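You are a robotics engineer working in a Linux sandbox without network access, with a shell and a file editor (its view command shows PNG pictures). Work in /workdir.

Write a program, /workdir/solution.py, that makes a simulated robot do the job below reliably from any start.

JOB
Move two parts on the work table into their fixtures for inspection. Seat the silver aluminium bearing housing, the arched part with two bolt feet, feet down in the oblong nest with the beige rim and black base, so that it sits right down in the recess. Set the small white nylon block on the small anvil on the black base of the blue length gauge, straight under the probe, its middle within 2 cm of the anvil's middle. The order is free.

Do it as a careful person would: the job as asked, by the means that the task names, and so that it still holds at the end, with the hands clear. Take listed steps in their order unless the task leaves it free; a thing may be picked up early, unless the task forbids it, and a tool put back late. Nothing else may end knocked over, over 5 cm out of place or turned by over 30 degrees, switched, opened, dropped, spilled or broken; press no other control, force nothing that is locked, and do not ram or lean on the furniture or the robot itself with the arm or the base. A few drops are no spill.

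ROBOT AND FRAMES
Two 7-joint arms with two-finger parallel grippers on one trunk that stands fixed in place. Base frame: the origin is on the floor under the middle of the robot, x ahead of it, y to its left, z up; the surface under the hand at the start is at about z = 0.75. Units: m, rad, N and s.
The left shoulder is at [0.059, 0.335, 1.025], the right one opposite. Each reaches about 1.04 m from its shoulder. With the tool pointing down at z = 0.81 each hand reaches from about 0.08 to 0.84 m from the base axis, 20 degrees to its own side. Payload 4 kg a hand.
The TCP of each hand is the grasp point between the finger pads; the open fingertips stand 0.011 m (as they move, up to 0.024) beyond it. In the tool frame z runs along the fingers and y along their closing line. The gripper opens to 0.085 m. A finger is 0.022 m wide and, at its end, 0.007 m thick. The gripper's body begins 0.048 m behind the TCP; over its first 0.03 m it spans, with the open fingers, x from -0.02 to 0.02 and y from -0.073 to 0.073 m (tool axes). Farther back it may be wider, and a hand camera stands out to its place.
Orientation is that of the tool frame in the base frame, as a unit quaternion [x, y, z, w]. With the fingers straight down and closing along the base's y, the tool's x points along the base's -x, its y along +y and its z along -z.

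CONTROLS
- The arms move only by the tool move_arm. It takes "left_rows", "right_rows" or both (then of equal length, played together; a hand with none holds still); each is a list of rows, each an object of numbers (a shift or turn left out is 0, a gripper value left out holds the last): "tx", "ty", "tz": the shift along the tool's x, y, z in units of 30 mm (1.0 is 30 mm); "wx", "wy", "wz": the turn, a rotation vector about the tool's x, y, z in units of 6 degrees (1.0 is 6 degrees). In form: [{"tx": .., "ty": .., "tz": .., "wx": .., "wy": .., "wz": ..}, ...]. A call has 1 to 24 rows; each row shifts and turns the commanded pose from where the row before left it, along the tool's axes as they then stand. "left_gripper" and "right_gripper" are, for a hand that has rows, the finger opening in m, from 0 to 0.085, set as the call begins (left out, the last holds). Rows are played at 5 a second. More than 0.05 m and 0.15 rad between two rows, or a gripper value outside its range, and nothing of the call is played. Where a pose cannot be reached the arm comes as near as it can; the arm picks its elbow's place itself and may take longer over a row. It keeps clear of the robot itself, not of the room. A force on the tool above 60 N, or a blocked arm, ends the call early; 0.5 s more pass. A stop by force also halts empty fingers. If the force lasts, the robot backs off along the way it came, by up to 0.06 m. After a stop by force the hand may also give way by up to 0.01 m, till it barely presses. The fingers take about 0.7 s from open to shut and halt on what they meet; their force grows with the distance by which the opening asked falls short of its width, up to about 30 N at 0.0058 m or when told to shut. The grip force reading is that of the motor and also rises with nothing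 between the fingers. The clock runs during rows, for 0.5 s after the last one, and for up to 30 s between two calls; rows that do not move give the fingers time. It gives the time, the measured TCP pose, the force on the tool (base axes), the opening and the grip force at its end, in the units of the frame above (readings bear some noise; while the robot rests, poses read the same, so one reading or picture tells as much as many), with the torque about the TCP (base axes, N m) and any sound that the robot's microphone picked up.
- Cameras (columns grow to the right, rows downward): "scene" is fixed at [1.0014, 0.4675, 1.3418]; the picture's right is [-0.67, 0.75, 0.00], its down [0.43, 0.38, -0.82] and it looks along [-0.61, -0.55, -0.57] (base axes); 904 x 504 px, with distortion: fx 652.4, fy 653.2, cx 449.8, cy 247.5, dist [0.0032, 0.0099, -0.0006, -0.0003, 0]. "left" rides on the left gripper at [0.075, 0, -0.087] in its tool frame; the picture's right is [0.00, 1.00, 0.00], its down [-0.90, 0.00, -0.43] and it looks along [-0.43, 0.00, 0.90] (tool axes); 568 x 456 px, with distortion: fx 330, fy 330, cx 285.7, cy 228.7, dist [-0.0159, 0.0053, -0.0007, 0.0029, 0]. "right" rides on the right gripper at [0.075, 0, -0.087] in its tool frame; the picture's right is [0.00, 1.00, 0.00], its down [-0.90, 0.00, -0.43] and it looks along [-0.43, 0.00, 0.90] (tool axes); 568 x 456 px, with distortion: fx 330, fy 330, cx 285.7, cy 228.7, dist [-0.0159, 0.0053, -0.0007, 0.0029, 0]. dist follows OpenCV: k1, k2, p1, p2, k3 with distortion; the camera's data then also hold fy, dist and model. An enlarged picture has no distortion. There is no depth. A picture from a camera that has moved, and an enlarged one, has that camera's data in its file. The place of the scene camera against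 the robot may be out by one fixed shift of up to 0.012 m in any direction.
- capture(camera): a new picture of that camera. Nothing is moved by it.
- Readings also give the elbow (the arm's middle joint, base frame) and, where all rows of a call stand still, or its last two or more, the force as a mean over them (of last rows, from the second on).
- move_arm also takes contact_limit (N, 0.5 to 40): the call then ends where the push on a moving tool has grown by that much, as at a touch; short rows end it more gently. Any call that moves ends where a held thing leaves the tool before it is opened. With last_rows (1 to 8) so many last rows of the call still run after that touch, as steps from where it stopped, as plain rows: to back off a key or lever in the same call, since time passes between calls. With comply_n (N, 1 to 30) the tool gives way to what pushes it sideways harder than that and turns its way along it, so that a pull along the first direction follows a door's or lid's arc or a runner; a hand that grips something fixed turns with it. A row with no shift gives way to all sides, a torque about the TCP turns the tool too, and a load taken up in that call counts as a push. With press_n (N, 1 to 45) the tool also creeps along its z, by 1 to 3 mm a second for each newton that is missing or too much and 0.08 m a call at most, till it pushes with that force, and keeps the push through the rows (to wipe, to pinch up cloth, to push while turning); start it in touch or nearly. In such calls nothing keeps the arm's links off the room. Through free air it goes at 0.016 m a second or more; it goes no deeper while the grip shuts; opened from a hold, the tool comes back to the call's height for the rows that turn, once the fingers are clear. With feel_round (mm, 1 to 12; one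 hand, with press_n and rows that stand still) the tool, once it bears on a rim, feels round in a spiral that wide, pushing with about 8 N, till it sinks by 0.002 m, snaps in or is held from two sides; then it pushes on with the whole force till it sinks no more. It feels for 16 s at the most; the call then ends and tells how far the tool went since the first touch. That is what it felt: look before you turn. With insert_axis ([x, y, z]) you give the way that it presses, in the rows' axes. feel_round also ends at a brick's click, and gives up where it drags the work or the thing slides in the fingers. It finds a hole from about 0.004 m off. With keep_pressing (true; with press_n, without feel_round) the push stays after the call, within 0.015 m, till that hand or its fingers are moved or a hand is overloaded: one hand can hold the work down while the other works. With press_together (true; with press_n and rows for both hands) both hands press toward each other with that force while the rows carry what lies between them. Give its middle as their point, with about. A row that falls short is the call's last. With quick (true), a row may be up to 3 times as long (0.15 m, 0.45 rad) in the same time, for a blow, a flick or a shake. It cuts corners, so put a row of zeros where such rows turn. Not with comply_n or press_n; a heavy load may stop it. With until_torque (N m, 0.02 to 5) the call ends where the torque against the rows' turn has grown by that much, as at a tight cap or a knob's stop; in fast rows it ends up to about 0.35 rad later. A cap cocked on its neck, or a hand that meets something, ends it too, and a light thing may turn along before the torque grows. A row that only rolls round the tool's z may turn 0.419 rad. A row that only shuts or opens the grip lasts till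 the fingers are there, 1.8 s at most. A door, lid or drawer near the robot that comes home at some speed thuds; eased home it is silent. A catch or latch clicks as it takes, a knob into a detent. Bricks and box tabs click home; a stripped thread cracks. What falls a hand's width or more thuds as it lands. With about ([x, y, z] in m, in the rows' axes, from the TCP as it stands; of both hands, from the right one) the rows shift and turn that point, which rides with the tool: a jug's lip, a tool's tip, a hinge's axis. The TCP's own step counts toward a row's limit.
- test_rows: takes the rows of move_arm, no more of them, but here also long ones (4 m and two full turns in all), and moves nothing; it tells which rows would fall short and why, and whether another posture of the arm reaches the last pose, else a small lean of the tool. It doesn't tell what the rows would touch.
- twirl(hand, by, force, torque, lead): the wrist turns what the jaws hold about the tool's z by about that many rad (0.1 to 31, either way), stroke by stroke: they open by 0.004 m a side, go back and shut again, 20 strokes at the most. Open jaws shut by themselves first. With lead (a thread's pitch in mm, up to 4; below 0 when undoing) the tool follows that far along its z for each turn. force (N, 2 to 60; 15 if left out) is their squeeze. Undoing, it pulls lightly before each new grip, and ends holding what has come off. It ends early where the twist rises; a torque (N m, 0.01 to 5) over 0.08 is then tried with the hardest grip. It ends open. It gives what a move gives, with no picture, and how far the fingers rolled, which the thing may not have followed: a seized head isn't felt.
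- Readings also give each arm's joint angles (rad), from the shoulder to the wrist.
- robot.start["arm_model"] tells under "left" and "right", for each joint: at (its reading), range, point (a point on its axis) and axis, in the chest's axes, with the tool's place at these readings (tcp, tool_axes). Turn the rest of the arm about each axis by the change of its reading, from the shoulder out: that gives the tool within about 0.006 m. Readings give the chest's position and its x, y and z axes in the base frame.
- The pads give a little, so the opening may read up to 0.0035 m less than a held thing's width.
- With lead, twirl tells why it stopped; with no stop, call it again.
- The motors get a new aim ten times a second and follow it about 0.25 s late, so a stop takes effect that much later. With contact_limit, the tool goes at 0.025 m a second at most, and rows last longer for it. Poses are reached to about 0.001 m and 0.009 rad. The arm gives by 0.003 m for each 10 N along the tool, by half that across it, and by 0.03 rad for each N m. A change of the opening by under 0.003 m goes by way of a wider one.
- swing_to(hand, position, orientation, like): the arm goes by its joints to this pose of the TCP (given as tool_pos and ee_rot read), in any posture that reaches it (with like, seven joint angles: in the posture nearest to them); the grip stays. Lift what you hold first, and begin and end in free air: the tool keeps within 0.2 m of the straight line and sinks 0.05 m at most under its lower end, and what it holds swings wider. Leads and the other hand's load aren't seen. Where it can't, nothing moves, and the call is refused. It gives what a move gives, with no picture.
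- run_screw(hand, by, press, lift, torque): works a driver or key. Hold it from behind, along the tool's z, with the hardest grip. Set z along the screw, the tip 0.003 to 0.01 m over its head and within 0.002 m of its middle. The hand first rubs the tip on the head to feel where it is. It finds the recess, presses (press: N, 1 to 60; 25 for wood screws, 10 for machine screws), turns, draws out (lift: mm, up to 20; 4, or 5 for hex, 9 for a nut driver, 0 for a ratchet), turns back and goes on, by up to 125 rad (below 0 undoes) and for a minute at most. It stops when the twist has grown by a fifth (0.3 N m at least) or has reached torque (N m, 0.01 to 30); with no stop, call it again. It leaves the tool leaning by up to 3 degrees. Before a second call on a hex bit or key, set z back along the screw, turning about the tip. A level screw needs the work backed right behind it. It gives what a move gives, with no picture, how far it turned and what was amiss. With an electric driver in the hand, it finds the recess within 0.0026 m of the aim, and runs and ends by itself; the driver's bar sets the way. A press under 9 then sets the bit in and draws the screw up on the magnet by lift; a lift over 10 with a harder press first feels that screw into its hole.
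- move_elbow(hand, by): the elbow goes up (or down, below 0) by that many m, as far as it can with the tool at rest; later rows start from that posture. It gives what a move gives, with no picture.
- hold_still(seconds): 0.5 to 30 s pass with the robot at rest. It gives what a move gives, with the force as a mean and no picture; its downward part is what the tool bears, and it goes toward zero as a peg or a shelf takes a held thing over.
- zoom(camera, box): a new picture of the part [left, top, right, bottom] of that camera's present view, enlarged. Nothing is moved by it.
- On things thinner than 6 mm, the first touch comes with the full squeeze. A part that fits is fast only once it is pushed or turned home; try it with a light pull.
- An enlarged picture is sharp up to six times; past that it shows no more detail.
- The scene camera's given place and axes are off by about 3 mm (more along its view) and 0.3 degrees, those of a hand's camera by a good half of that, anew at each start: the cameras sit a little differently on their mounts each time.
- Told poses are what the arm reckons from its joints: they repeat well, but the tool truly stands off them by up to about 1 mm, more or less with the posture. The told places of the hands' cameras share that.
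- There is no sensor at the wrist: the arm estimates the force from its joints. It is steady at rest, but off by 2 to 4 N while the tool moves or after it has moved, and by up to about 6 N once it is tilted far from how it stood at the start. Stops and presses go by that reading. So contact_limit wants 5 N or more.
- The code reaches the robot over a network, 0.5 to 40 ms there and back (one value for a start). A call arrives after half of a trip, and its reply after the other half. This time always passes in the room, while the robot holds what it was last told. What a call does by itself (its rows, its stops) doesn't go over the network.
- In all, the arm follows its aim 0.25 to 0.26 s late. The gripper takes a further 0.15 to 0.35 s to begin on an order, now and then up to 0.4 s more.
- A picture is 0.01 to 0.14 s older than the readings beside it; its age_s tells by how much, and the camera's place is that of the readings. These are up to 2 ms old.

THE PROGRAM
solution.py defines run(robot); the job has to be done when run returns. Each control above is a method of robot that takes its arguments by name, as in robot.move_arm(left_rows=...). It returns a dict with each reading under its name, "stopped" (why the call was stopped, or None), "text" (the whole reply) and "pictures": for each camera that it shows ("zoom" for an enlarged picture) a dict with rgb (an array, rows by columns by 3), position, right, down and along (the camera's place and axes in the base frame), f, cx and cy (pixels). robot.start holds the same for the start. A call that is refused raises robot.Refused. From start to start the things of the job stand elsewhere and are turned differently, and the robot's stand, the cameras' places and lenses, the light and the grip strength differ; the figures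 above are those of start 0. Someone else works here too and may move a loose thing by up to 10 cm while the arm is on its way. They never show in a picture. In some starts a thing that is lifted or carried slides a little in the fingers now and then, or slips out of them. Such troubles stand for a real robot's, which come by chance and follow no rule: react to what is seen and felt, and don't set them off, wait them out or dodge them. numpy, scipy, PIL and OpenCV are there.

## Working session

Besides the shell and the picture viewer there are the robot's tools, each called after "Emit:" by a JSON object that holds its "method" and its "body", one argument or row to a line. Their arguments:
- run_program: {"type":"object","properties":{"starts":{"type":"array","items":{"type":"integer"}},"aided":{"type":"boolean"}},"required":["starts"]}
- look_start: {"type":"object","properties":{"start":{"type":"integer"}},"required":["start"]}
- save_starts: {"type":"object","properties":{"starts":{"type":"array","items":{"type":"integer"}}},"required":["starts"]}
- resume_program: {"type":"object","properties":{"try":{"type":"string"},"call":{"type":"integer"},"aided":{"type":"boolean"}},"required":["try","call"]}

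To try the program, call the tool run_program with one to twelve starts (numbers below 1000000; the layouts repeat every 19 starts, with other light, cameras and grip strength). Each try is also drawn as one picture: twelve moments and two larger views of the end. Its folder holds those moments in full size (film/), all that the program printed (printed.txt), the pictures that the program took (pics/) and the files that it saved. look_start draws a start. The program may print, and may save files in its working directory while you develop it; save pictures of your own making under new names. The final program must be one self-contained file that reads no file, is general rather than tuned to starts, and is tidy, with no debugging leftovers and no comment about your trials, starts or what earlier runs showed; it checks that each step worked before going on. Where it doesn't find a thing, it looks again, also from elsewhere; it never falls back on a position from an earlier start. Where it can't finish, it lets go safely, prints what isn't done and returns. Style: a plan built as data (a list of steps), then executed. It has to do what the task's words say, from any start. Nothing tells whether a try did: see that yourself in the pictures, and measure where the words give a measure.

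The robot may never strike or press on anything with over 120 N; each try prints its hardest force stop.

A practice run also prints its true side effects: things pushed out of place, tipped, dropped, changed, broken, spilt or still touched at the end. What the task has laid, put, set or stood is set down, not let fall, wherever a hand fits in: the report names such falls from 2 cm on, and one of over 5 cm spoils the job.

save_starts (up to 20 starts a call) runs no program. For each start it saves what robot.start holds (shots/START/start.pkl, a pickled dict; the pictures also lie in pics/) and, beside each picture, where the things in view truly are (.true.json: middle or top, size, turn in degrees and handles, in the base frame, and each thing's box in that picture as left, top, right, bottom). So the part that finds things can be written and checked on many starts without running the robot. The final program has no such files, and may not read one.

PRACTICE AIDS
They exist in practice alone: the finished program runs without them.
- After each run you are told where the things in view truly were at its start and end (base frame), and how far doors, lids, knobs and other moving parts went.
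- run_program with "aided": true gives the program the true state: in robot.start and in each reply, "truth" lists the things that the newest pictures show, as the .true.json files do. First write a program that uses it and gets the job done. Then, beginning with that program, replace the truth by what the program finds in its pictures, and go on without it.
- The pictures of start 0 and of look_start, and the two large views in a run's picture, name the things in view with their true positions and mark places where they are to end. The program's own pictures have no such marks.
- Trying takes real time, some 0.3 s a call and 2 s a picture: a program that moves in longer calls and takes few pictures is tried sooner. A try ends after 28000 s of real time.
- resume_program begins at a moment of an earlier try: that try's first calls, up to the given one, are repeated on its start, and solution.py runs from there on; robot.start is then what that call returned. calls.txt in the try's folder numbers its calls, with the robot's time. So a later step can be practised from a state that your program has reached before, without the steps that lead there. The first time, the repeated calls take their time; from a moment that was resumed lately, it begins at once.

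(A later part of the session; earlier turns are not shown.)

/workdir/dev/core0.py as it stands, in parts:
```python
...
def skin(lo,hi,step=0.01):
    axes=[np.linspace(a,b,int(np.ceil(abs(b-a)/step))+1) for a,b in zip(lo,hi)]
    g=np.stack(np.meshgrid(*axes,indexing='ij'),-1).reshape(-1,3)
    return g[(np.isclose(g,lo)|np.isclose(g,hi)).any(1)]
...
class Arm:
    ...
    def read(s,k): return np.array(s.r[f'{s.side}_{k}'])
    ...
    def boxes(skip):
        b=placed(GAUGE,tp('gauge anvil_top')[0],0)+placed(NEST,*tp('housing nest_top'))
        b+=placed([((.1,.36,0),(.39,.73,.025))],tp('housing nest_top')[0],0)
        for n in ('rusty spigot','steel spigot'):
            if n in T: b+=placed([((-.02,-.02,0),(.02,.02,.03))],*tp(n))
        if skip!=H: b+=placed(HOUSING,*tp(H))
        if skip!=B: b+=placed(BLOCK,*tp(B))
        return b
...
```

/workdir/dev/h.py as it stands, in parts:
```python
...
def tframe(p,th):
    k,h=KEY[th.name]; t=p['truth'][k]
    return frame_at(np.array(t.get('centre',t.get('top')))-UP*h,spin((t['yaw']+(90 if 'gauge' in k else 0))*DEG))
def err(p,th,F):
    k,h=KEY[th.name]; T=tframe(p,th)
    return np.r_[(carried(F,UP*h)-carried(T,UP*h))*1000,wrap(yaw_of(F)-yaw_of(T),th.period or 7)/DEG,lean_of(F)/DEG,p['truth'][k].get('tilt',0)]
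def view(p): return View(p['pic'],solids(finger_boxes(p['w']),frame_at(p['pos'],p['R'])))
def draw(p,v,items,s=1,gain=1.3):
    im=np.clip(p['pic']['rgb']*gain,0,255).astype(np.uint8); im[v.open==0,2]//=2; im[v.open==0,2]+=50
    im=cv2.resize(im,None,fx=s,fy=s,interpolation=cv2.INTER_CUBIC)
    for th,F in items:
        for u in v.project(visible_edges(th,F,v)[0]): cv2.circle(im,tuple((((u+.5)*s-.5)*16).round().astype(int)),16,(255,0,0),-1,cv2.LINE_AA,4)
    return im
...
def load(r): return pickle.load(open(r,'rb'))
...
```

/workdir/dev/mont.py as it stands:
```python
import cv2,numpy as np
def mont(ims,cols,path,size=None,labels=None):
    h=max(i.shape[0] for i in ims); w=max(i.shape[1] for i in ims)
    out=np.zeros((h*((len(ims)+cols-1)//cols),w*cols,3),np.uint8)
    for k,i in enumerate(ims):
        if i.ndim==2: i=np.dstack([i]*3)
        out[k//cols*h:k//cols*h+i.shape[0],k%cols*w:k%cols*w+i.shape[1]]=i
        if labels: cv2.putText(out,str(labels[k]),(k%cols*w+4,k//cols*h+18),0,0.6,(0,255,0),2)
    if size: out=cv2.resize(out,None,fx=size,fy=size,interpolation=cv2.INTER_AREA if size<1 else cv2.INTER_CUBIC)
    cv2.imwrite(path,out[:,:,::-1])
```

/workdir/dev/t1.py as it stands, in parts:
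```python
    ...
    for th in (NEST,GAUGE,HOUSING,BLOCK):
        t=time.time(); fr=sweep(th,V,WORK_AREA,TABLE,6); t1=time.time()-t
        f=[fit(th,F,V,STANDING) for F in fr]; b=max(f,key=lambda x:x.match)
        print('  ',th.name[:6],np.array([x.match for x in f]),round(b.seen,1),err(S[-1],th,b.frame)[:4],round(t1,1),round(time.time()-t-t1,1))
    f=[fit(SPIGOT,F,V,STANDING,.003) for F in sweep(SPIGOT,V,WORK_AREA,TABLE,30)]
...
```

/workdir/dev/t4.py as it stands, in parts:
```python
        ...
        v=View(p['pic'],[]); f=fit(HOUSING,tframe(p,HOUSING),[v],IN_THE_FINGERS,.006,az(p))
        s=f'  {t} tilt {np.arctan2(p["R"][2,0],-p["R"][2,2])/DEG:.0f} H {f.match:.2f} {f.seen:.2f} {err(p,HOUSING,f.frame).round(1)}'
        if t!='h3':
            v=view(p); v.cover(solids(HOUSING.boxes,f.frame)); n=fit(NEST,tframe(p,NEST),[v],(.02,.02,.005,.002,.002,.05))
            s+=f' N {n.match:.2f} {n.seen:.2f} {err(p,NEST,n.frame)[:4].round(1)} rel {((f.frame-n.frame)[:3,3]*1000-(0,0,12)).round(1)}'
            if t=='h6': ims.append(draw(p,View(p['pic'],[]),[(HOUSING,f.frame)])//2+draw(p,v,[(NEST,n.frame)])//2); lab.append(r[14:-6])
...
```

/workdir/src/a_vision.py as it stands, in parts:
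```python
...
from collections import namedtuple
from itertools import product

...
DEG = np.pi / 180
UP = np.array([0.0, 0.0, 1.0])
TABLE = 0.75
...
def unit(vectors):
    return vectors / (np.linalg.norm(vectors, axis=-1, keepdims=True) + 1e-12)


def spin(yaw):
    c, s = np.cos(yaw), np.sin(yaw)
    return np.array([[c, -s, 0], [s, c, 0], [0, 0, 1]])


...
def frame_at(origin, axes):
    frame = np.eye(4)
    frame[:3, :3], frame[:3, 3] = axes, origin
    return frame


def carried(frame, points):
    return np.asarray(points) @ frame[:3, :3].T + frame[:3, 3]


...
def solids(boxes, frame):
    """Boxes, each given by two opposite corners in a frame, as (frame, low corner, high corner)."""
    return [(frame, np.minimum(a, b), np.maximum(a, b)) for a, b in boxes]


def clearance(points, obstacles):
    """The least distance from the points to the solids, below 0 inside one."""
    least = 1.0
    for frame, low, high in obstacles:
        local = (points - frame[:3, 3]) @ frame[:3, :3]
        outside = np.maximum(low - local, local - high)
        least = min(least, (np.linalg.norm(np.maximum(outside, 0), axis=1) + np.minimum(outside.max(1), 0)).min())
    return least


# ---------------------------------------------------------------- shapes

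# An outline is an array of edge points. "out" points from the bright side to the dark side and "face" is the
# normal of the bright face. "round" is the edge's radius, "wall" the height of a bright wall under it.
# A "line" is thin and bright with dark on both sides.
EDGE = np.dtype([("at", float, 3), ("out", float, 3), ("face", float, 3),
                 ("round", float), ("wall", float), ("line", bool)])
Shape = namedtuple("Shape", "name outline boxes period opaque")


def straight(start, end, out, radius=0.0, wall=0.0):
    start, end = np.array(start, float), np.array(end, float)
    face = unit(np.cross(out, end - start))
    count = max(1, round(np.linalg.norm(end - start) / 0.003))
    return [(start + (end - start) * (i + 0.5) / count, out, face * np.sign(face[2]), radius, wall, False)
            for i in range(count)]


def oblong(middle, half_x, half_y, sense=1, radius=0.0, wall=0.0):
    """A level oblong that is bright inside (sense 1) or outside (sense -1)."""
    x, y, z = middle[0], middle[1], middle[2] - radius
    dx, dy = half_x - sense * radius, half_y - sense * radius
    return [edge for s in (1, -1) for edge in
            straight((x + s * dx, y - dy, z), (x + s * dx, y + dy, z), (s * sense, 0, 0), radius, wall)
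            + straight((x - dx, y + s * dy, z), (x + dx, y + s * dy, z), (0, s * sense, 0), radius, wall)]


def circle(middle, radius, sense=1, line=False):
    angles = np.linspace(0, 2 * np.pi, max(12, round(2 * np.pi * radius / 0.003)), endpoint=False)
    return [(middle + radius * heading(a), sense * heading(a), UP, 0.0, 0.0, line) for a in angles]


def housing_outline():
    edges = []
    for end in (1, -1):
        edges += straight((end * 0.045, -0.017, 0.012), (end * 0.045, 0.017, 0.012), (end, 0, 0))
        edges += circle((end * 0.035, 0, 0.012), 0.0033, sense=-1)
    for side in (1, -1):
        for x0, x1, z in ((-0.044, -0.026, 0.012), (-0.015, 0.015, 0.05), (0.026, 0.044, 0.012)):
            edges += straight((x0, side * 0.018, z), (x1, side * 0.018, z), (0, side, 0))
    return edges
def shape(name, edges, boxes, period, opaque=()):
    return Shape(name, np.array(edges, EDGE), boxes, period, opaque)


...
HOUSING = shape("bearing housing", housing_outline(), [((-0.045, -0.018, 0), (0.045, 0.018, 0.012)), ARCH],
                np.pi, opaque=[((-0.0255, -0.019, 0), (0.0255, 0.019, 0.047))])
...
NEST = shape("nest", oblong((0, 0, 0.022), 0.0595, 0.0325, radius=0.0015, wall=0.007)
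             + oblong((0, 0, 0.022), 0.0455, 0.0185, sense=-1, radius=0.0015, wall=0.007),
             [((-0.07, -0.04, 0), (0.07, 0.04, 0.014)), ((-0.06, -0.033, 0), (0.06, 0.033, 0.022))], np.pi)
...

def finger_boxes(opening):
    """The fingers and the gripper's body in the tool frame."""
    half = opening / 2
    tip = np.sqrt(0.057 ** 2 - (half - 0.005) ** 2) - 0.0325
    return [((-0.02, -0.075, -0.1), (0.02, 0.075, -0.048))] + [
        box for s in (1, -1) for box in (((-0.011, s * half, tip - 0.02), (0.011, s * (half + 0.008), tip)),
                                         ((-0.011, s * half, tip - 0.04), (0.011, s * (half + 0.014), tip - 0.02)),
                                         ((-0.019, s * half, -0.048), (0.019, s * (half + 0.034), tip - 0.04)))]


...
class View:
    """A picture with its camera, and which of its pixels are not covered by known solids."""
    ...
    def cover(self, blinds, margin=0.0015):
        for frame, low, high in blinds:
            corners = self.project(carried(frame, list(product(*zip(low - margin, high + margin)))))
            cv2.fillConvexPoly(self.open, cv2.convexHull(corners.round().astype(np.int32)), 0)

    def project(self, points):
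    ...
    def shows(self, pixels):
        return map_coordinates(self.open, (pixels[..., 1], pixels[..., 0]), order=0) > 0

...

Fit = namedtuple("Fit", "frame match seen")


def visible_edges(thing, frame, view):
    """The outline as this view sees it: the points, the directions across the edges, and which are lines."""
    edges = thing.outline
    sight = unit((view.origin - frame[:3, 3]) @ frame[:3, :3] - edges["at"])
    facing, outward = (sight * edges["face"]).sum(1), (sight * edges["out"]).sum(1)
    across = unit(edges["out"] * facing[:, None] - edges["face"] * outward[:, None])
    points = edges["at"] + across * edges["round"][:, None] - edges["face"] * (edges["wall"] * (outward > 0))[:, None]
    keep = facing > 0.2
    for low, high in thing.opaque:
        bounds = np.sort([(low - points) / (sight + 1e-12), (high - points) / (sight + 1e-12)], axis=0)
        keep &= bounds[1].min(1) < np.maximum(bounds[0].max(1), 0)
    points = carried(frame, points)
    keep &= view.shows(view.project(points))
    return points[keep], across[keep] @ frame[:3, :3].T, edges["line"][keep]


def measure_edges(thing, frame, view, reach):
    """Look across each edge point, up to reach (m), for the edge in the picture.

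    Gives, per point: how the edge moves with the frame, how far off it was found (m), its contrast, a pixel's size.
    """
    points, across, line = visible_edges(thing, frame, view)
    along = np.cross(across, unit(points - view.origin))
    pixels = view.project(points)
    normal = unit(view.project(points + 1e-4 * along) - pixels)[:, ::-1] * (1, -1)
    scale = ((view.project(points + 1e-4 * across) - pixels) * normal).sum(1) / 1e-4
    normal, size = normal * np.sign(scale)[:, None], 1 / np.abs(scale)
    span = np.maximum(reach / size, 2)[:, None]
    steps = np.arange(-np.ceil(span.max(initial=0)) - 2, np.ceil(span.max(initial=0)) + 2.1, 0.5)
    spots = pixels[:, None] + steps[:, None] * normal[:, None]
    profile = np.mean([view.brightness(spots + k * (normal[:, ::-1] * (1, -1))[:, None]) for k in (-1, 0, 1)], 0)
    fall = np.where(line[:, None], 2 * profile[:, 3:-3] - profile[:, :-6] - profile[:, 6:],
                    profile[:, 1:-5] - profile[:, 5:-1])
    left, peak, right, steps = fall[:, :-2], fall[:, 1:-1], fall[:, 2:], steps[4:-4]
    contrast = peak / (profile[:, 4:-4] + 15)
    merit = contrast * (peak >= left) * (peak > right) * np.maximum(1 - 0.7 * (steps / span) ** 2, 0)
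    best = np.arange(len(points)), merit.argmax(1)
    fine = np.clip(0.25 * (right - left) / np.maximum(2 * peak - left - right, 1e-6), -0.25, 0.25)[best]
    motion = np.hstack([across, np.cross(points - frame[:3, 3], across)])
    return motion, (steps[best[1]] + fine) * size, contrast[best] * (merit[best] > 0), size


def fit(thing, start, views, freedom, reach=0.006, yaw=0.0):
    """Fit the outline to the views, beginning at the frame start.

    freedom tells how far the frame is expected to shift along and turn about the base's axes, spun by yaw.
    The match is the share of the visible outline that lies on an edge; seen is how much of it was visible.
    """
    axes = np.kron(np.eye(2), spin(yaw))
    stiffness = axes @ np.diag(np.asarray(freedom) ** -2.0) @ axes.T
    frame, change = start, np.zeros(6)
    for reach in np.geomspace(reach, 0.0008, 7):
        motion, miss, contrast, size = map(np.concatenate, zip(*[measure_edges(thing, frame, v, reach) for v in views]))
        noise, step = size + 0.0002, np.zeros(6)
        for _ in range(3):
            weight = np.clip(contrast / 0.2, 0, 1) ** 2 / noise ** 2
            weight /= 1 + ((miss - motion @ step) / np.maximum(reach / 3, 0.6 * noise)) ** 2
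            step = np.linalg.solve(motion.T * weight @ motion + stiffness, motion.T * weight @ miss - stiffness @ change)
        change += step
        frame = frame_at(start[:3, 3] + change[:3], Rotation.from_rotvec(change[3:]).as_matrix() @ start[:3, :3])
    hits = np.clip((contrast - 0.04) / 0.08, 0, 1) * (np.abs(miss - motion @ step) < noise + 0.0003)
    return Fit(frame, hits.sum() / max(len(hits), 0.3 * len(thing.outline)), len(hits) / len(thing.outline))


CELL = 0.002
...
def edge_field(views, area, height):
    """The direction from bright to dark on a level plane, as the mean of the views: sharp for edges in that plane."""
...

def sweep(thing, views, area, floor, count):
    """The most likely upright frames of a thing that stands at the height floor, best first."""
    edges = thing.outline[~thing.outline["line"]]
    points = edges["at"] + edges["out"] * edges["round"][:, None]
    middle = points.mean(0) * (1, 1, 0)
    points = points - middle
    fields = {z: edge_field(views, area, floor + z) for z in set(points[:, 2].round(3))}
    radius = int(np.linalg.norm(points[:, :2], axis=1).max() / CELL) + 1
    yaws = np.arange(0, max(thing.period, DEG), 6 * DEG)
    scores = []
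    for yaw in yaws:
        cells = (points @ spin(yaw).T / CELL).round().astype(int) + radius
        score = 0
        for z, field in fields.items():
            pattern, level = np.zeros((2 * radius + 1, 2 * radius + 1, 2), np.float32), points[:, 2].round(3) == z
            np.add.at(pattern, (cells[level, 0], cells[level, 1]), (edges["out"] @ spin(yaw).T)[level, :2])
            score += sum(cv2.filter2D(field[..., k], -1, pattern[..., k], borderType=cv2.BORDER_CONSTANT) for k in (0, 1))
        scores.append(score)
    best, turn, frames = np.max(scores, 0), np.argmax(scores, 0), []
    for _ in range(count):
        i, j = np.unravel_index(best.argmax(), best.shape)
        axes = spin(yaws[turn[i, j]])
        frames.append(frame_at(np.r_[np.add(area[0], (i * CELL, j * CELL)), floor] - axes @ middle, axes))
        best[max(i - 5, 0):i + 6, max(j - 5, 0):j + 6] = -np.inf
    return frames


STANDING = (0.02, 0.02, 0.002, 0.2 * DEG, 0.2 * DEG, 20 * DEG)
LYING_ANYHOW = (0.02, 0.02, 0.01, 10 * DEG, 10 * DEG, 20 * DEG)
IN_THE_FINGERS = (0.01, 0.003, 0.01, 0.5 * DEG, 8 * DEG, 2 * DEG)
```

View /workdir/dev/a.png

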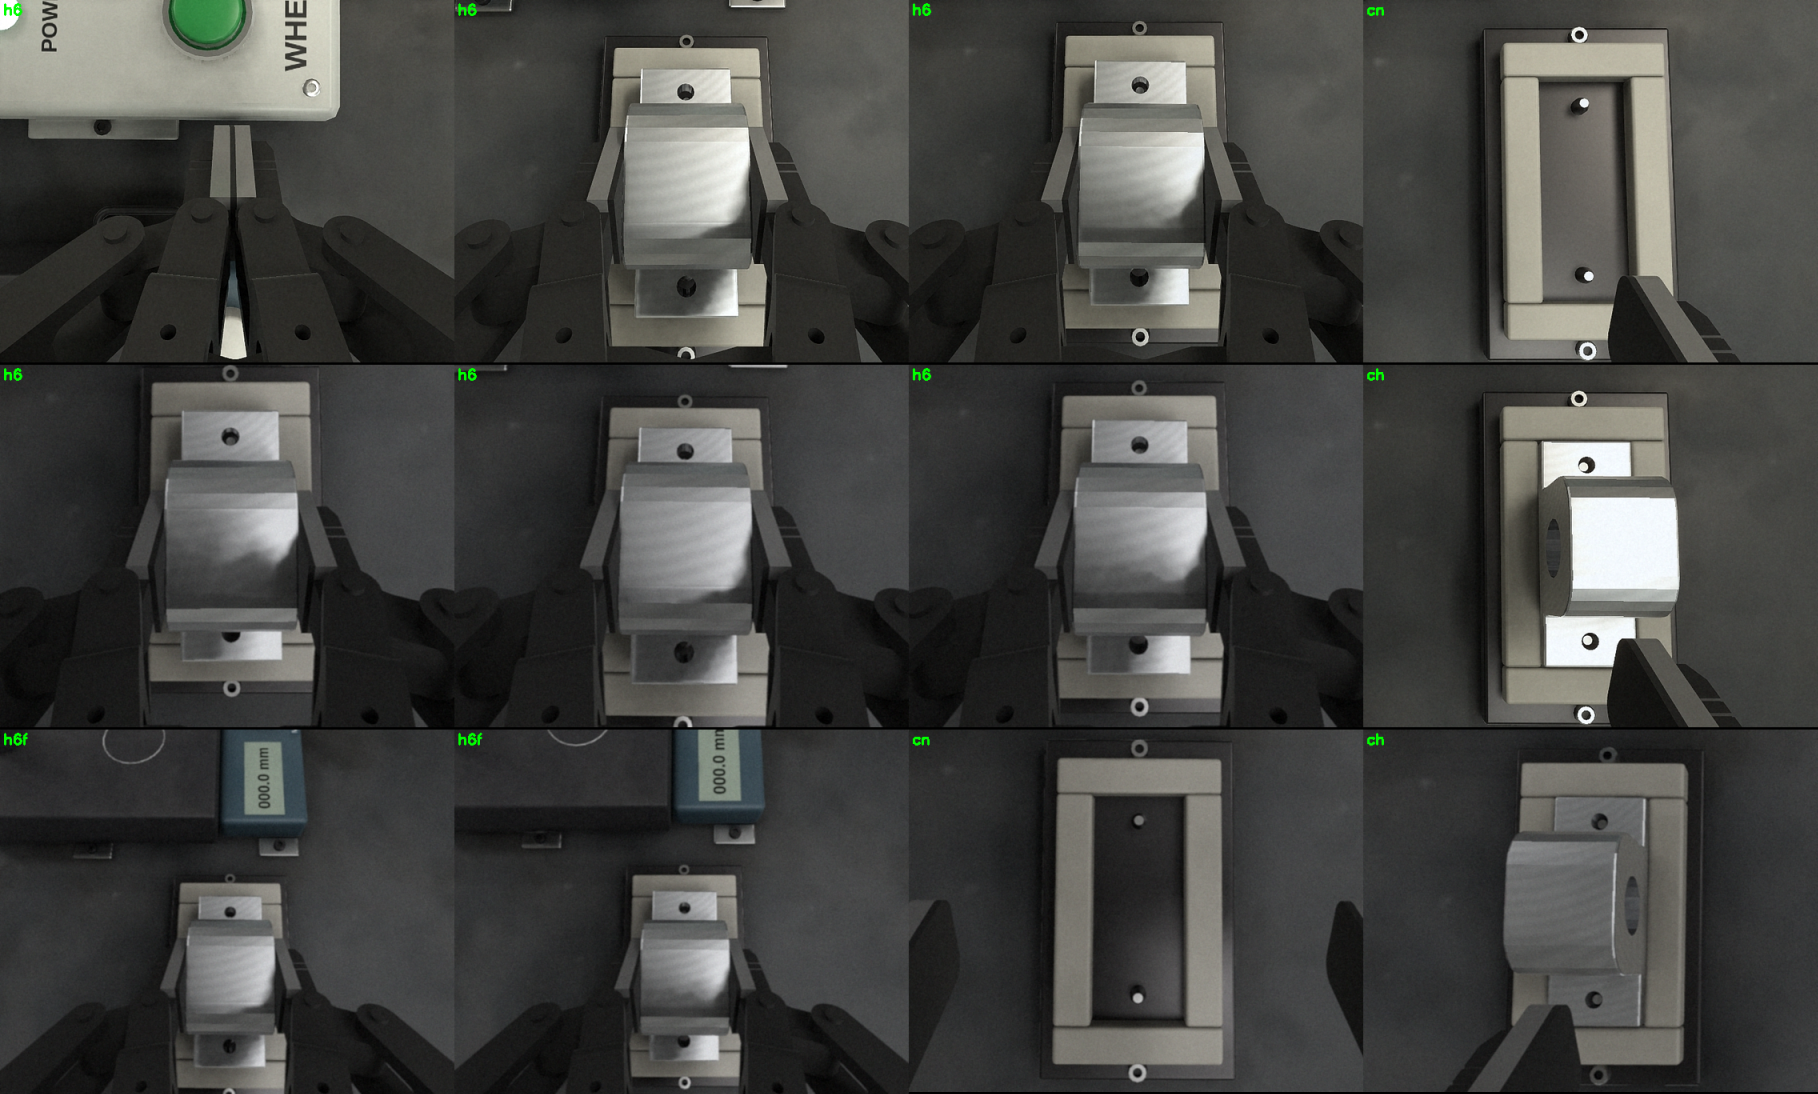

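```bash
cd /workdir/dev; grep -n -E "TRUE|stopped" ../runs/005_start1/printed.txt | head -4 | cut -c1-200; cat > t6.py <<'E'
from h import *
from scipy.optimize import least_squares
def mkH(d):
    L,W,fz,hx,hr,aw,az=d/1000; e=[]
    for s in (1,-1):
        e+=straight((s*L,-.016,fz),(s*L,.016,fz),(s,0,0))+circle((s*hx,0,fz),hr,sense=-1)
        e+=straight((-.043,s*W,fz),(-.027,s*W,fz),(0,s,0))+straight((.043,s*W,fz),(.027,s*W,fz),(0,s,0))+straight((-.012,s*aw,az),(.012,s*aw,az),(0,s,0))
    return HOUSING._replace(outline=np.array(e,EDGE))
def mkN(d):
    a,b,c,e=d/1000; o=NEST.outline.copy()
    for ax,big,new,old in ((0,1,a,.0595),(1,1,b,.0325),(0,0,c,.0455),(1,0,e,.0185)):
        m=(np.abs(o['out'][:,ax])>.5)&((o['out'][:,ax]*NEST.outline['at'][:,ax]>0)==big); o['at'][m,ax]+=np.sign(o['at'][m,ax])*(new-old)
    return NEST._replace(outline=o)
def calib(mk,d0,F,V):
    d=np.array(d0,float)
    for it in range(4):
        F=fit(mk(d),F,V,LYING_ANYHOW,.003).frame
        J=[];R=[];W=[]
        for v in V:
            th=mk(d); mo,miss,con,size=measure_edges(th,F,v,.001); p,ac,_=visible_edges(th,F,v)
            allp=carried(F,th.outline['at']); idx=np.linalg.norm((allp[None]-p[:,None])*(1,1,.05),axis=2).argmin(1)
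            cols=[(((mk(d+np.eye(len(d))[k]*.01).outline['at']-th.outline['at'])[idx]@F[:3,:3].T)*ac).sum(1)/.01 for k in range(len(d))]
            J.append(np.c_[mo,np.array(cols).T]);R.append(miss);W.append(np.clip(con/.2,0,1)/np.sqrt(1+(miss/.0004)**2))
        J,R,W=map(np.concatenate,(J,R,W)); x=np.linalg.lstsq(np.r_[J*W[:,None],np.c_[np.zeros((len(d),6)),np.eye(len(d))*1e-5]],np.r_[R*W,np.zeros(len(d))],rcond=None)[0]; d+=x[6:]
    f=fit(mk(d),F,V,LYING_ANYHOW,.002)
    return d,f,np.median(np.abs(R))*1000
for r in (1,14):
    P=load(f'/workdir/runs/005_start{r}/P.pkl')
    for tag,mk,d0,th in (('cn',mkN,[59.5,32.5,45.5,18.5],NEST),('ch',mkH,[45,18,11,35,3.3,18,50],HOUSING)):
        S=[p for p in P if p['tag']==tag]; d,f,m=calib(mk,d0,tframe(S[0],th),[view(p) for p in S]); print(r,tag,d,f.match,m,err(S[0],th,f.frame))
E
python3 t6.py
```

```text
13:   TRUE aluminium bearing housing [0.653, 0.253, 0.775] 82.0 0 rel [-15.8  72.5 -20.6]
16:   TRUE aluminium bearing housing [0.653, 0.253, 0.775] 82.0 0 rel [-270.    23.   -60.2]
18:   TRUE aluminium bearing housing [0.653, 0.253, 0.775] 82.0 0 rel [-269.9   23.2  -47.9]
20:   TRUE aluminium bearing housing [0.653, 0.253, 0.775] 82.0 0 rel [-541.5   45.   -48.5]
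1 cn [60.04 33.03 45.71 18.7 ] 0.9824227 0.11322816525231184 [ 0.51  0.97 -3.84 -0.14  0.08  0.  ]
1 ch [44.86 17.93 11.28 35.04  3.37 17.79 49.72] 0.99270076 0.1584168123240827 [ 0.54  0.99 -3.61 -0.16  0.23  0.  ]
14 cn [60.11 33.09 45.74 18.83] 0.97707313 0.17816151873863584 [-0.38 -1.43  1.67 -0.16  0.57  0.  ]
14 ch [44.76 17.89 11.18 35.04  3.24 17.73 49.82] 0.9951543 0.15741489608984974 [-0.34 -1.42  2.18 -0.33  0.03  0.  ]
```

```bash
cd /workdir; python3 - <<'E'
s=open('src/a_vision.py').read()
a=s.index("# ---------------------------------------------------------------- shapes"); b=s.index("def finger_boxes")
s=s[:a]+'''# ---------------------------------------------------------------- shapes

# An outline is an array of edge points. Each borders a bright face with the normal "face"; "out" points off that face.
# A flat edge (radius 0) shows while its face is turned up, a rounded one where it is the thing's silhouette.
# A "line" is thin and bright, with dark on both sides.
EDGE = np.dtype([("at", float, 3), ("out", float, 3), ("face", float, 3), ("radius", float), ("line", bool)])


@dataclass(eq=False)
class Shape:
    name: str
    outline: np.ndarray
    boxes: list  # the room that it takes up
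    period: float  # the turn after which it looks the same; 0 if it is round
    shiny: bool = False  # metal may also look darker than what is behind it
    opaque: tuple = ()  # boxes that hide its own edges
    tumbles: tuple = ()  # turns about its x and y (degrees) in which it may lie after a fall
    grip_height: float = 0.0
    grip_widths: tuple = ()  # across its x and y

    def __post_init__(self):
        self.outline = np.array(self.outline, EDGE)
        self.skin = skin(self.boxes)

    def middle(self, frame):
        return carried(frame, UP * self.grip_height)

    def bottom(self, frame):
        return carried(frame, self.skin)[:, 2].min()


def straight(middle, half_length, out, face=UP, radius=0.0):
    count = max(1, round(half_length / 0.0015))
    return [(middle + np.cross(out, face) * half_length * ((2 * i + 1) / count - 1), out, face, radius, False)
            for i in range(count)]


def circle(middle, radius, face=UP, hole=False, line=False):
    angles = np.linspace(0, 2 * np.pi, max(12, round(2 * np.pi * radius / 0.003)), endpoint=False)
    spokes = Rotation.from_rotvec(np.outer(angles, face)).apply(AHEAD)
    return [(middle + radius * spoke, -spoke if hole else spoke, face, 0.0, line) for spoke in spokes]


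def rounded_box(height, half, radius, hole=False):
    """The edges of a box whose middle is at that height, or those of an upright hole of its size."""
    sense = np.array([-1, -1, 1]) if hole else np.ones(3)
    core, edges = half - radius * sense, []
    for (i, j, k), a, b in product(permutations(range(3)), (1, -1), (1, -1)):
        face, out = a * np.eye(3)[i], b * np.eye(3)[j]
        if not (hole and k == 2):
            edges += straight(UP * height + core * (face + out), core[k], out * sense, face * sense, radius)
    return edges


def housing_outline():
    edges = []
    for s in (1, -1):
        flank, y = s * LEFT, s * 0.0179
        edges += straight((s * 0.0449, 0, 0.011), 0.017, s * AHEAD) + circle((s * 0.035, 0, 0.011), 0.0033, hole=True)
        edges += straight((0, s * 0.0178, 0.0498), 0.014, flank)
        edges += straight((0, y, 0), 0.044, -UP, flank) + straight((0, y, 0.05), 0.012, UP, flank)
        edges += circle((0, y, 0.029), 0.011, flank, hole=True)
        for end in (1, -1):
            edges += straight((end * 0.035, y, 0.011), 0.009, flank)
            edges += straight((end * 0.035, y, 0.011), 0.009, UP, flank)
            edges += straight((end * 0.025, y, 0.025), 0.012, end * AHEAD, flank)
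    return edges


def gauge_outline():
    """The ring round the anvil, which is the gauge's origin, the white button and the display's window."""
    edges = circle((0, 0, ANVIL_HEIGHT), 0.0217, line=True) + circle((-0.094, -0.035, 0.03), 0.012)
    for s in (1, -1):
        edges += straight((-0.094 + s * 0.014, 0.0225, 0.022), 0.0315, s * AHEAD)
        edges += straight((-0.094, 0.0225 + s * 0.0315, 0.022), 0.014, s * LEFT)
    return edges


SEAT_HEIGHT, RIM_HEIGHT, ANVIL_HEIGHT = 0.012, 0.022, 0.035
HOUSING = Shape("bearing housing", housing_outline(),
                [((-0.045, -0.018, 0), (0.045, 0.018, 0.011)), ((-0.025, -0.018, 0), (0.025, 0.018, 0.05))], np.pi,
                shiny=True, opaque=(((-0.026, -0.0176, 0.038), (0.026, 0.0176, 0.044)),
                                    ((-0.025, -0.0176, 0), (0.025, 0.0176, 0.048))),
                tumbles=((25, 0), (65, 0), (90, 0)), grip_height=0.036, grip_widths=(0.05, 0.036))
BLOCK = Shape("nylon block", rounded_box(0.008, (0.017, 0.021, 0.008), 0.004),
              [((-0.017, -0.021, 0), (0.017, 0.021, 0.016))], np.pi,
              tumbles=((40, 0), (0, 40), (80, 0), (0, 80)), grip_height=0.008, grip_widths=(0.034, 0.042))
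NEST = Shape("nest", rounded_box(0.017, (0.06, 0.033, 0.005), 0.0015)
             + rounded_box(0.017, (0.0457, 0.0187, 0.005), 0.0015, hole=True),
             [((-0.07, -0.04, 0), (0.07, 0.04, 0.014)), ((-0.06, -0.033, 0), (0.06, 0.033, RIM_HEIGHT))], np.pi)
GAUGE = Shape("length gauge", gauge_outline(),
              [((-0.055, -0.07, 0), (0.13, 0.07, ANVIL_HEIGHT)),  # base
               ((-0.124, -0.062, 0), (-0.055, 0.062, 0.031)),  # display and button
               ((0.085, -0.015, 0), (0.13, 0.015, 0.335)),  # column
               ((0, -0.025, 0.235), (0.125, 0.025, 0.32)),  # boom
               ((-0.017, -0.02, 0.175), (0.017, 0.02, 0.34)),  # head
               ((-0.004, -0.004, 0.143), (0.004, 0.004, 0.175))],  # probe
              2 * np.pi)
SPIGOT = Shape("spigot", circle((0, 0, 0.03), 0.014) + circle((0, 0, 0.007), 0.02),
               [((-0.02, -0.02, 0), (0.02, 0.02, 0.009)), ((-0.014, -0.014, 0), (0.014, 0.014, 0.03))], 0,
               shiny=True, opaque=(((-0.0135, -0.0135, 0), (0.0135, 0.0135, 0.029)),))


'''+s[b:]
s=s.replace("from itertools import product","from dataclasses import dataclass\nfrom itertools import permutations, product")
s=s.replace("UP = np.array([0.0, 0.0, 1.0])","AHEAD, LEFT, UP = np.eye(3)")
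s=s.replace('''def clearance(''','''def skin(boxes):
    """Points all over the surfaces of the boxes."""
    points = []
    for a, b in boxes:
        grid = np.array(list(product(*[np.linspace(p, q, int(abs(q - p) / 0.012) + 2) for p, q in zip(a, b)])))
        points.append(grid[(np.isclose(grid, a) | np.isclose(grid, b)).any(1)])
    return np.vstack(points)


def clearance(''')
a=s.index("def clearance("); b=s.index("# ---------------------------------------------------------------- shapes")
s=s[:a]+'''def clearance(points, obstacles):
    """Each point's distance from the nearest solid, below 0 inside one."""
    least = np.ones(points.shape[:-1])
    for frame, low, high in obstacles:
        local = (points - frame[:3, 3]) @ frame[:3, :3]
        beyond = np.maximum(low - local, local - high)
        least = np.minimum(least, np.linalg.norm(np.maximum(beyond, 0), axis=-1) + np.minimum(beyond.max(-1), 0))
    return least


'''+s[b:]
a=s.index("def visible_edges"); b=s.index("def measure_edges")
s=s[:a]+'''def outline_from(eye, thing, frame):
    """The outline that shows from the point eye: its points, the directions across it, and which points are lines."""
    edges = thing.outline
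    sight = unit((eye - frame[:3, 3]) @ frame[:3, :3] - edges["at"])
    facing, outward = (sight * edges["face"]).sum(1), (sight * edges["out"]).sum(1)
    across = unit(edges["out"] * facing[:, None] - edges["face"] * outward[:, None])
    points = edges["at"] + across * edges["radius"][:, None]
    keep = np.where(edges["radius"] > 0, (facing > 0) & (outward <= 0),
                    (facing > 0.2) & (edges["face"] @ frame[2, :3] > 0.6))
    for low, high in thing.opaque:
        enters, leaves = np.sort([(low - points) / (sight + 1e-12), (high - points) / (sight + 1e-12)], axis=0)
        keep &= leaves.min(1) < np.maximum(enters.max(1), 0)
    return carried(frame, points[keep]), across[keep] @ frame[:3, :3].T, edges["line"][keep]


'''+s[b:]
s=s.replace('''    points, across, line = visible_edges(thing, frame, view)
''','''    outline = outline_from(view.origin, thing, frame)
    shown = view.shows(view.project(outline[0]))
    points, across, line = (column[shown] for column in outline)
''')
s=s.replace('''    left, peak, right, steps''','''    if thing.shiny:
        fall = np.maximum(fall, -0.5 * fall)
    left, peak, right, steps''')
s=s.replace("    return Fit(frame, hits.sum() / max(len(hits), 0.3 * len(thing.outline)), len(hits) / len(thing.outline))","    return Fit(hits.sum() / max(len(hits) + 3, 30), frame)")
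s=s.replace('"frame match seen"','"match frame"').replace("; seen is how much of it was visible","")
a=s.index("def sweep"); b=s.index("STANDING =")
s=s[:a]+'''def sweep(thing, views, area, count, floor=TABLE, tumble=(0, 0)):
    """The likeliest frames of a thing that rests at the height floor somewhere in the area, best first."""
    rest = frame_at(0, Rotation.from_euler("xy", tumble, degrees=True).as_matrix())
    rest[2, 3] = floor - thing.bottom(rest)
    points, across, line = outline_from(100 * UP, thing, rest)
    middle = points[~line].mean(0) * (1, 1, 0)
    points, across = points[~line] - middle, across[~line]
    heights = (points[:, 2] / 0.004).round() * 0.004
    fields = {height: edge_field(views, area, height) for height in set(heights)}
    radius = int(np.linalg.norm(points[:, :2], axis=1).max() / CELL) + 1
    yaws = np.arange(0, 2 * np.pi if any(tumble) else max(thing.period, DEG), 6 * DEG)
    scores = []
    for yaw in yaws:
        rows, columns = (points @ spin(yaw)[:2].T / CELL).round().astype(int).T + radius
        score = 0
        for (height, field), k in product(fields.items(), (0, 1)):
            pattern = np.zeros((2 * radius + 1, 2 * radius + 1), np.float32)
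            np.add.at(pattern, (rows, columns), across @ spin(yaw)[k] * (heights == height))
            score += cv2.filter2D(field[..., k], -1, pattern, borderType=cv2.BORDER_CONSTANT)
        scores.append(score)
    best, turn, frames = np.max(scores, 0), np.argmax(scores, 0), []
    for _ in range(count):
        i, j = np.unravel_index(best.argmax(), best.shape)
        axes = spin(yaws[turn[i, j]])
        frames.append(frame_at(np.r_[area[0], 0] + (i * CELL, j * CELL, 0) - axes @ middle, axes) @ rest)
        best[max(i - 5, 0):i + 6, max(j - 5, 0):j + 6] = -np.inf
    return frames


'''+s[b:]
open('src/a_vision.py','w').write(s)
h=open('dev/h.py').read()
h=h.replace("for u in v.project(visible_edges(th,F,v)[0]):","for u in [u for u in v.project(outline_from(v.origin,th,F)[0]) if v.shows(u[None])[0]]:")
open('dev/h.py','w').write(h)
for f in ('t1','t4'):
    t=open(f'dev/{f}.py').read().replace('WORK_AREA,TABLE,','WORK_AREA,').replace('round(b.seen,1),','').replace(' {f.seen:.2f}','').replace(' {n.seen:.2f}','')
    open(f'dev/{f}.py','w').write(t)
E
cd dev; cat > t7.py <<'E'
from h import *
def az(p): return np.arctan2(p['R'][0,1],-p['R'][1,1])
for r in (1,14):
    P=load(f'/workdir/runs/005_start{r}/P.pkl')
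    for p in P[(15 if r==1 else 6):]:
        t=p['tag']
        if t in('h1','h2','h4','h5'): continue
        v=View(p['pic'],[]) if t not in ('h8','ch') else view(p); f=fit(HOUSING,tframe(p,HOUSING),[v],IN_THE_FINGERS,.006,az(p))
        s=f'  {t} tilt {np.arctan2(p["R"][2,0],-p["R"][2,2])/DEG:.0f} H {f.match:.2f} {err(p,HOUSING,f.frame).round(1)}'
        if t!='h3':
            v=view(p); v.cover(solids(HOUSING.boxes,f.frame)); n=fit(NEST,tframe(p,NEST),[v],(.02,.02,.005,.002,.002,.05))
            s+=f' N {n.match:.2f} {err(p,NEST,n.frame)[:4].round(1)} rel {((f.frame-n.frame)[:3,3]*1000-(0,0,12)).round(1)}'
        print(s)
P=load('/workdir/runs/005_start14/P.pkl'); S=[p for p in P if p['tag']=='ch']
F=fit(HOUSING,tframe(S[0],HOUSING),[view(p) for p in S],LYING_ANYHOW).frame
ims=[]
for p in S[1:3]:
    v=view(p); im=cv2.resize(np.clip(p['pic']['rgb']*1.7,0,255).astype(np.uint8),None,fx=2,fy=2)
    o=HOUSING.outline; m=((v.origin-carried(F,o['at']))*(o['face']@F[:3,:3].T)).sum(1)>0
    for u in v.project(carried(F,o['at'][m])): cv2.circle(im,tuple((u*2+.5).round().astype(int)),2,(255,0,0),-1)
    ims.append(im[150:750,200:800])
mont(ims,2,'a.png')
E
python3 t7.py
```

```text
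  h8 tilt 30 H 0.00 [0. 0. 0. 0. 0. 0.] N 0.95 [ 0.8  0.7 -3.4 -0.2] rel [ 22.2 272.3  -8.6]
  h3 tilt 40 H 0.96 [ 0.1  1.4 -3.2 -0.1  0.1  0. ]
  h6 tilt 40 H 0.96 [ 0.8  1.2 -3.7  0.2  0.2  0. ] N 0.93 [ 0.5  0.6 -3.7 -0.3] rel [ 0.3  0.6 14.9]
  h6f tilt 40 H 0.96 [ 0.8  1.7 -4.   0.2  1.1  0. ] N 0.93 [ 0.5  0.4 -3.8 -0.2] rel [ 0.3  0.7 14.8]
  h7 tilt 40 H 0.96 [-0.2  0.8 -3.8  0.2  0.2  0. ] N 0.93 [ 0.3  0.4 -3.5 -0.3] rel [0.6 0.4 9.8]
  h8 tilt 40 H 0.96 [ 0.8  0.7 -4.  -0.2  0.5  0. ] N 0.96 [ 0.8  0.5 -3.5 -0.2] rel [ 0.1 -0.  -0.4]
  h3 tilt 35 H 0.95 [ 0.3  0.8 -3.1 -0.2  0.3  0. ]
  h6 tilt 35 H 0.96 [ 0.5  0.8 -4.  -0.5  0.6  1. ] N 0.93 [ 0.5  0.9 -3.5 -0.2] rel [ 0.1  0.8 14.6]
  h6f tilt 35 H 0.96 [ 0.5  0.8 -4.  -0.4  0.7  1. ] N 0.93 [ 0.6  0.7 -3.5 -0.2] rel [ 0.   0.8 14.5]
  h7 tilt 35 H 0.93 [ 0.4  0.9 -2.9 -0.5  0.2  0. ] N 0.94 [ 0.4  0.8 -3.6 -0.2] rel [0.  0.2 0.6]
  h8 tilt 35 H 0.96 [ 0.5  1.  -4.2 -0.2  0.5  0. ] N 0.97 [ 0.5  0.5 -3.7 -0.2] rel [ 0.   0.3 -0.4]
  ch tilt 30 H 0.96 [ 0.6  1.3 -2.9 -0.3  0.8  0. ] N 0.97 [ 0.6  0.9 -3.5 -0.1] rel [0.  0.  0.6]
  ch tilt 30 H 0.96 [-0.3  1.8 -4.9  0.4  1.2  0. ] N 0.68 [ 2.  -0.9  6.  -0.1] rel [ -2.3   2.1 -10.9]
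  ch tilt 30 H 0.96 [ 0.3  0.9 -3.  -0.4  0.4  0. ] N 0.97 [ 0.2  0.6 -3.6 -0.2] rel [0.2 0.1 0.5]
  ch tilt 30 H 0.96 [ 0.3  0.9 -2.9 -0.4  0.9  0. ] N 0.98 [ 0.3  0.9 -3.5 -0.1] rel [-0.   0.4  0.5]
  ch tilt 30 H 0.96 [ 0.9  1.4 -3.  -0.2  0.9  0. ] N 0.97 [ 0.9  1.1 -3.4 -0.1] rel [-0.  -0.1  0.4]
  ch tilt 30 H 0.97 [ 0.8  1.1 -2.8 -0.2  0.6  0. ] N 0.98 [ 0.7  0.8 -3.8 -0.1] rel [0.  0.  0.9]
  cn tilt 30 H 0.00 [0. 0. 0. 0. 0. 0.] N 0.97 [-0.5 -1.6  1.9 -0.1] rel [  2.5 286.6 -13.9]
  h3 tilt 30 H 0.94 [ 1.3 -2.   2.5  0.   0.3  0. ]
  h6 tilt 30 H 0.94 [-0.2 -0.9  0.7  0.2  0.4  0. ] N 0.94 [-0.1 -1.3  2.2 -0.2] rel [-0.   0.2 13.5]
  h6f tilt 30 H 0.87 [-0.3 -1.   1.1  0.4  0.6  0. ] N 0.94 [-0.  -1.3  2.3 -0.2] rel [-0.2  0.1 13.8]
  h7 tilt 30 H 0.91 [ 0.2 -1.4  2.1 -0.2  0.4  0. ] N 0.94 [ 0.1 -1.   2.3 -0.2] rel [ 0.  -0.2 -0.3]
  h8 tilt 30 H 0.96 [-0.1 -1.3  1.6 -0.1  0.6  0. ] N 0.96 [ 0.  -1.6  2.1 -0.2] rel [-0.1  0.  -0.6]
  h3 tilt 40 H 0.96 [ 0.  -0.6  1.9 -0.2  0.   0. ]
  h6 tilt 40 H 0.95 [-0.2  0.2  1.4 -0.   2.2  0. ] N 0.93 [ 0.1 -0.6  2.3 -0.2] rel [-0.2 -0.1 14. ]
  h6f tilt 40 H 0.96 [-0.2  0.2  1.4 -0.1  2.4  0. ] N 0.93 [ 0.1 -0.7  2.5 -0.3] rel [-0.2 -0.2 13.9]
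  h7 tilt 40 H 0.96 [-0.1 -0.6  2.3 -0.2  0.1  0. ] N 0.94 [-0.2 -0.5  2.4 -0.2] rel [ 0.2  0.  -0.1]
  h8 tilt 40 H 0.96 [-0.  -0.7  1.3 -0.1  0.2  0. ] N 0.96 [ 0.1 -0.7  2.7 -0.2] rel [-0.1 -0.  -1.4]
  h3 tilt 35 H 0.96 [-0.2 -0.9  2.1 -0.1  0.4  0. ]
  h6 tilt 35 H 0.95 [-0.2 -0.8  1.7 -0.4  1.1  0. ] N 0.94 [-0.1 -1.3  2.3 -0.3] rel [ 0.   0.1 14.4]
  h6f tilt 35 H 0.90 [-0.3  0.4  1.9 -0.4  1.6  0. ] N 0.94 [-0.  -1.2  2.5 -0.3] rel [-0.2 -0.1 14.4]
  h7 tilt 35 H 0.96 [-0.2 -0.9  2.1 -0.4  0.4  0. ] N 0.94 [-0.1 -0.6  2.3 -0.2] rel [-0.  -0.1 -0.2]
  h8 tilt 35 H 0.96 [ 0.2 -0.8  1.6 -0.2  1.   0. ] N 0.96 [ 0.3 -1.2  2.2 -0.2] rel [-0.  -0.  -0.6]
  ch tilt 30 H 0.96 [-0.2 -0.7  2.2 -0.2  1.6  0. ] N 0.97 [-0.2 -1.4  1.8 -0.2] rel [-0.1 -0.   0.3]
  ch tilt 30 H 0.95 [-0.8 -0.4  0.8  0.4  1.9  0. ] N 0.94 [-0.1 -1.1  2.1 -0.2] rel [-0.7 -0.2 -1.3]
  ch tilt 30 H 0.96 [-0.2 -1.7  2.2 -0.6  0.8  0. ] N 0.97 [-0.4 -1.9  2.1 -0.2] rel [ 0.3 -0.1  0.1]
  ch tilt 30 H 0.93 [-0.2 -1.6  3.2 -0.3  1.2  0. ] N 0.98 [-0.3 -1.4  2.6 -0.2] rel [0.1 0.3 0.5]
  ch tilt 30 H 0.96 [-0.5 -1.8  1.1 -0.2  1.   0. ] N 0.97 [-0.4 -1.6  2.1 -0.1] rel [-0.1  0.2 -1. ]
  ch tilt 30 H 0.97 [-0.5 -1.   2.2 -0.3  0.9  0. ] N 0.98 [-0.5 -1.2  2.  -0.2] rel [-0.  -0.2  0.1]
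```

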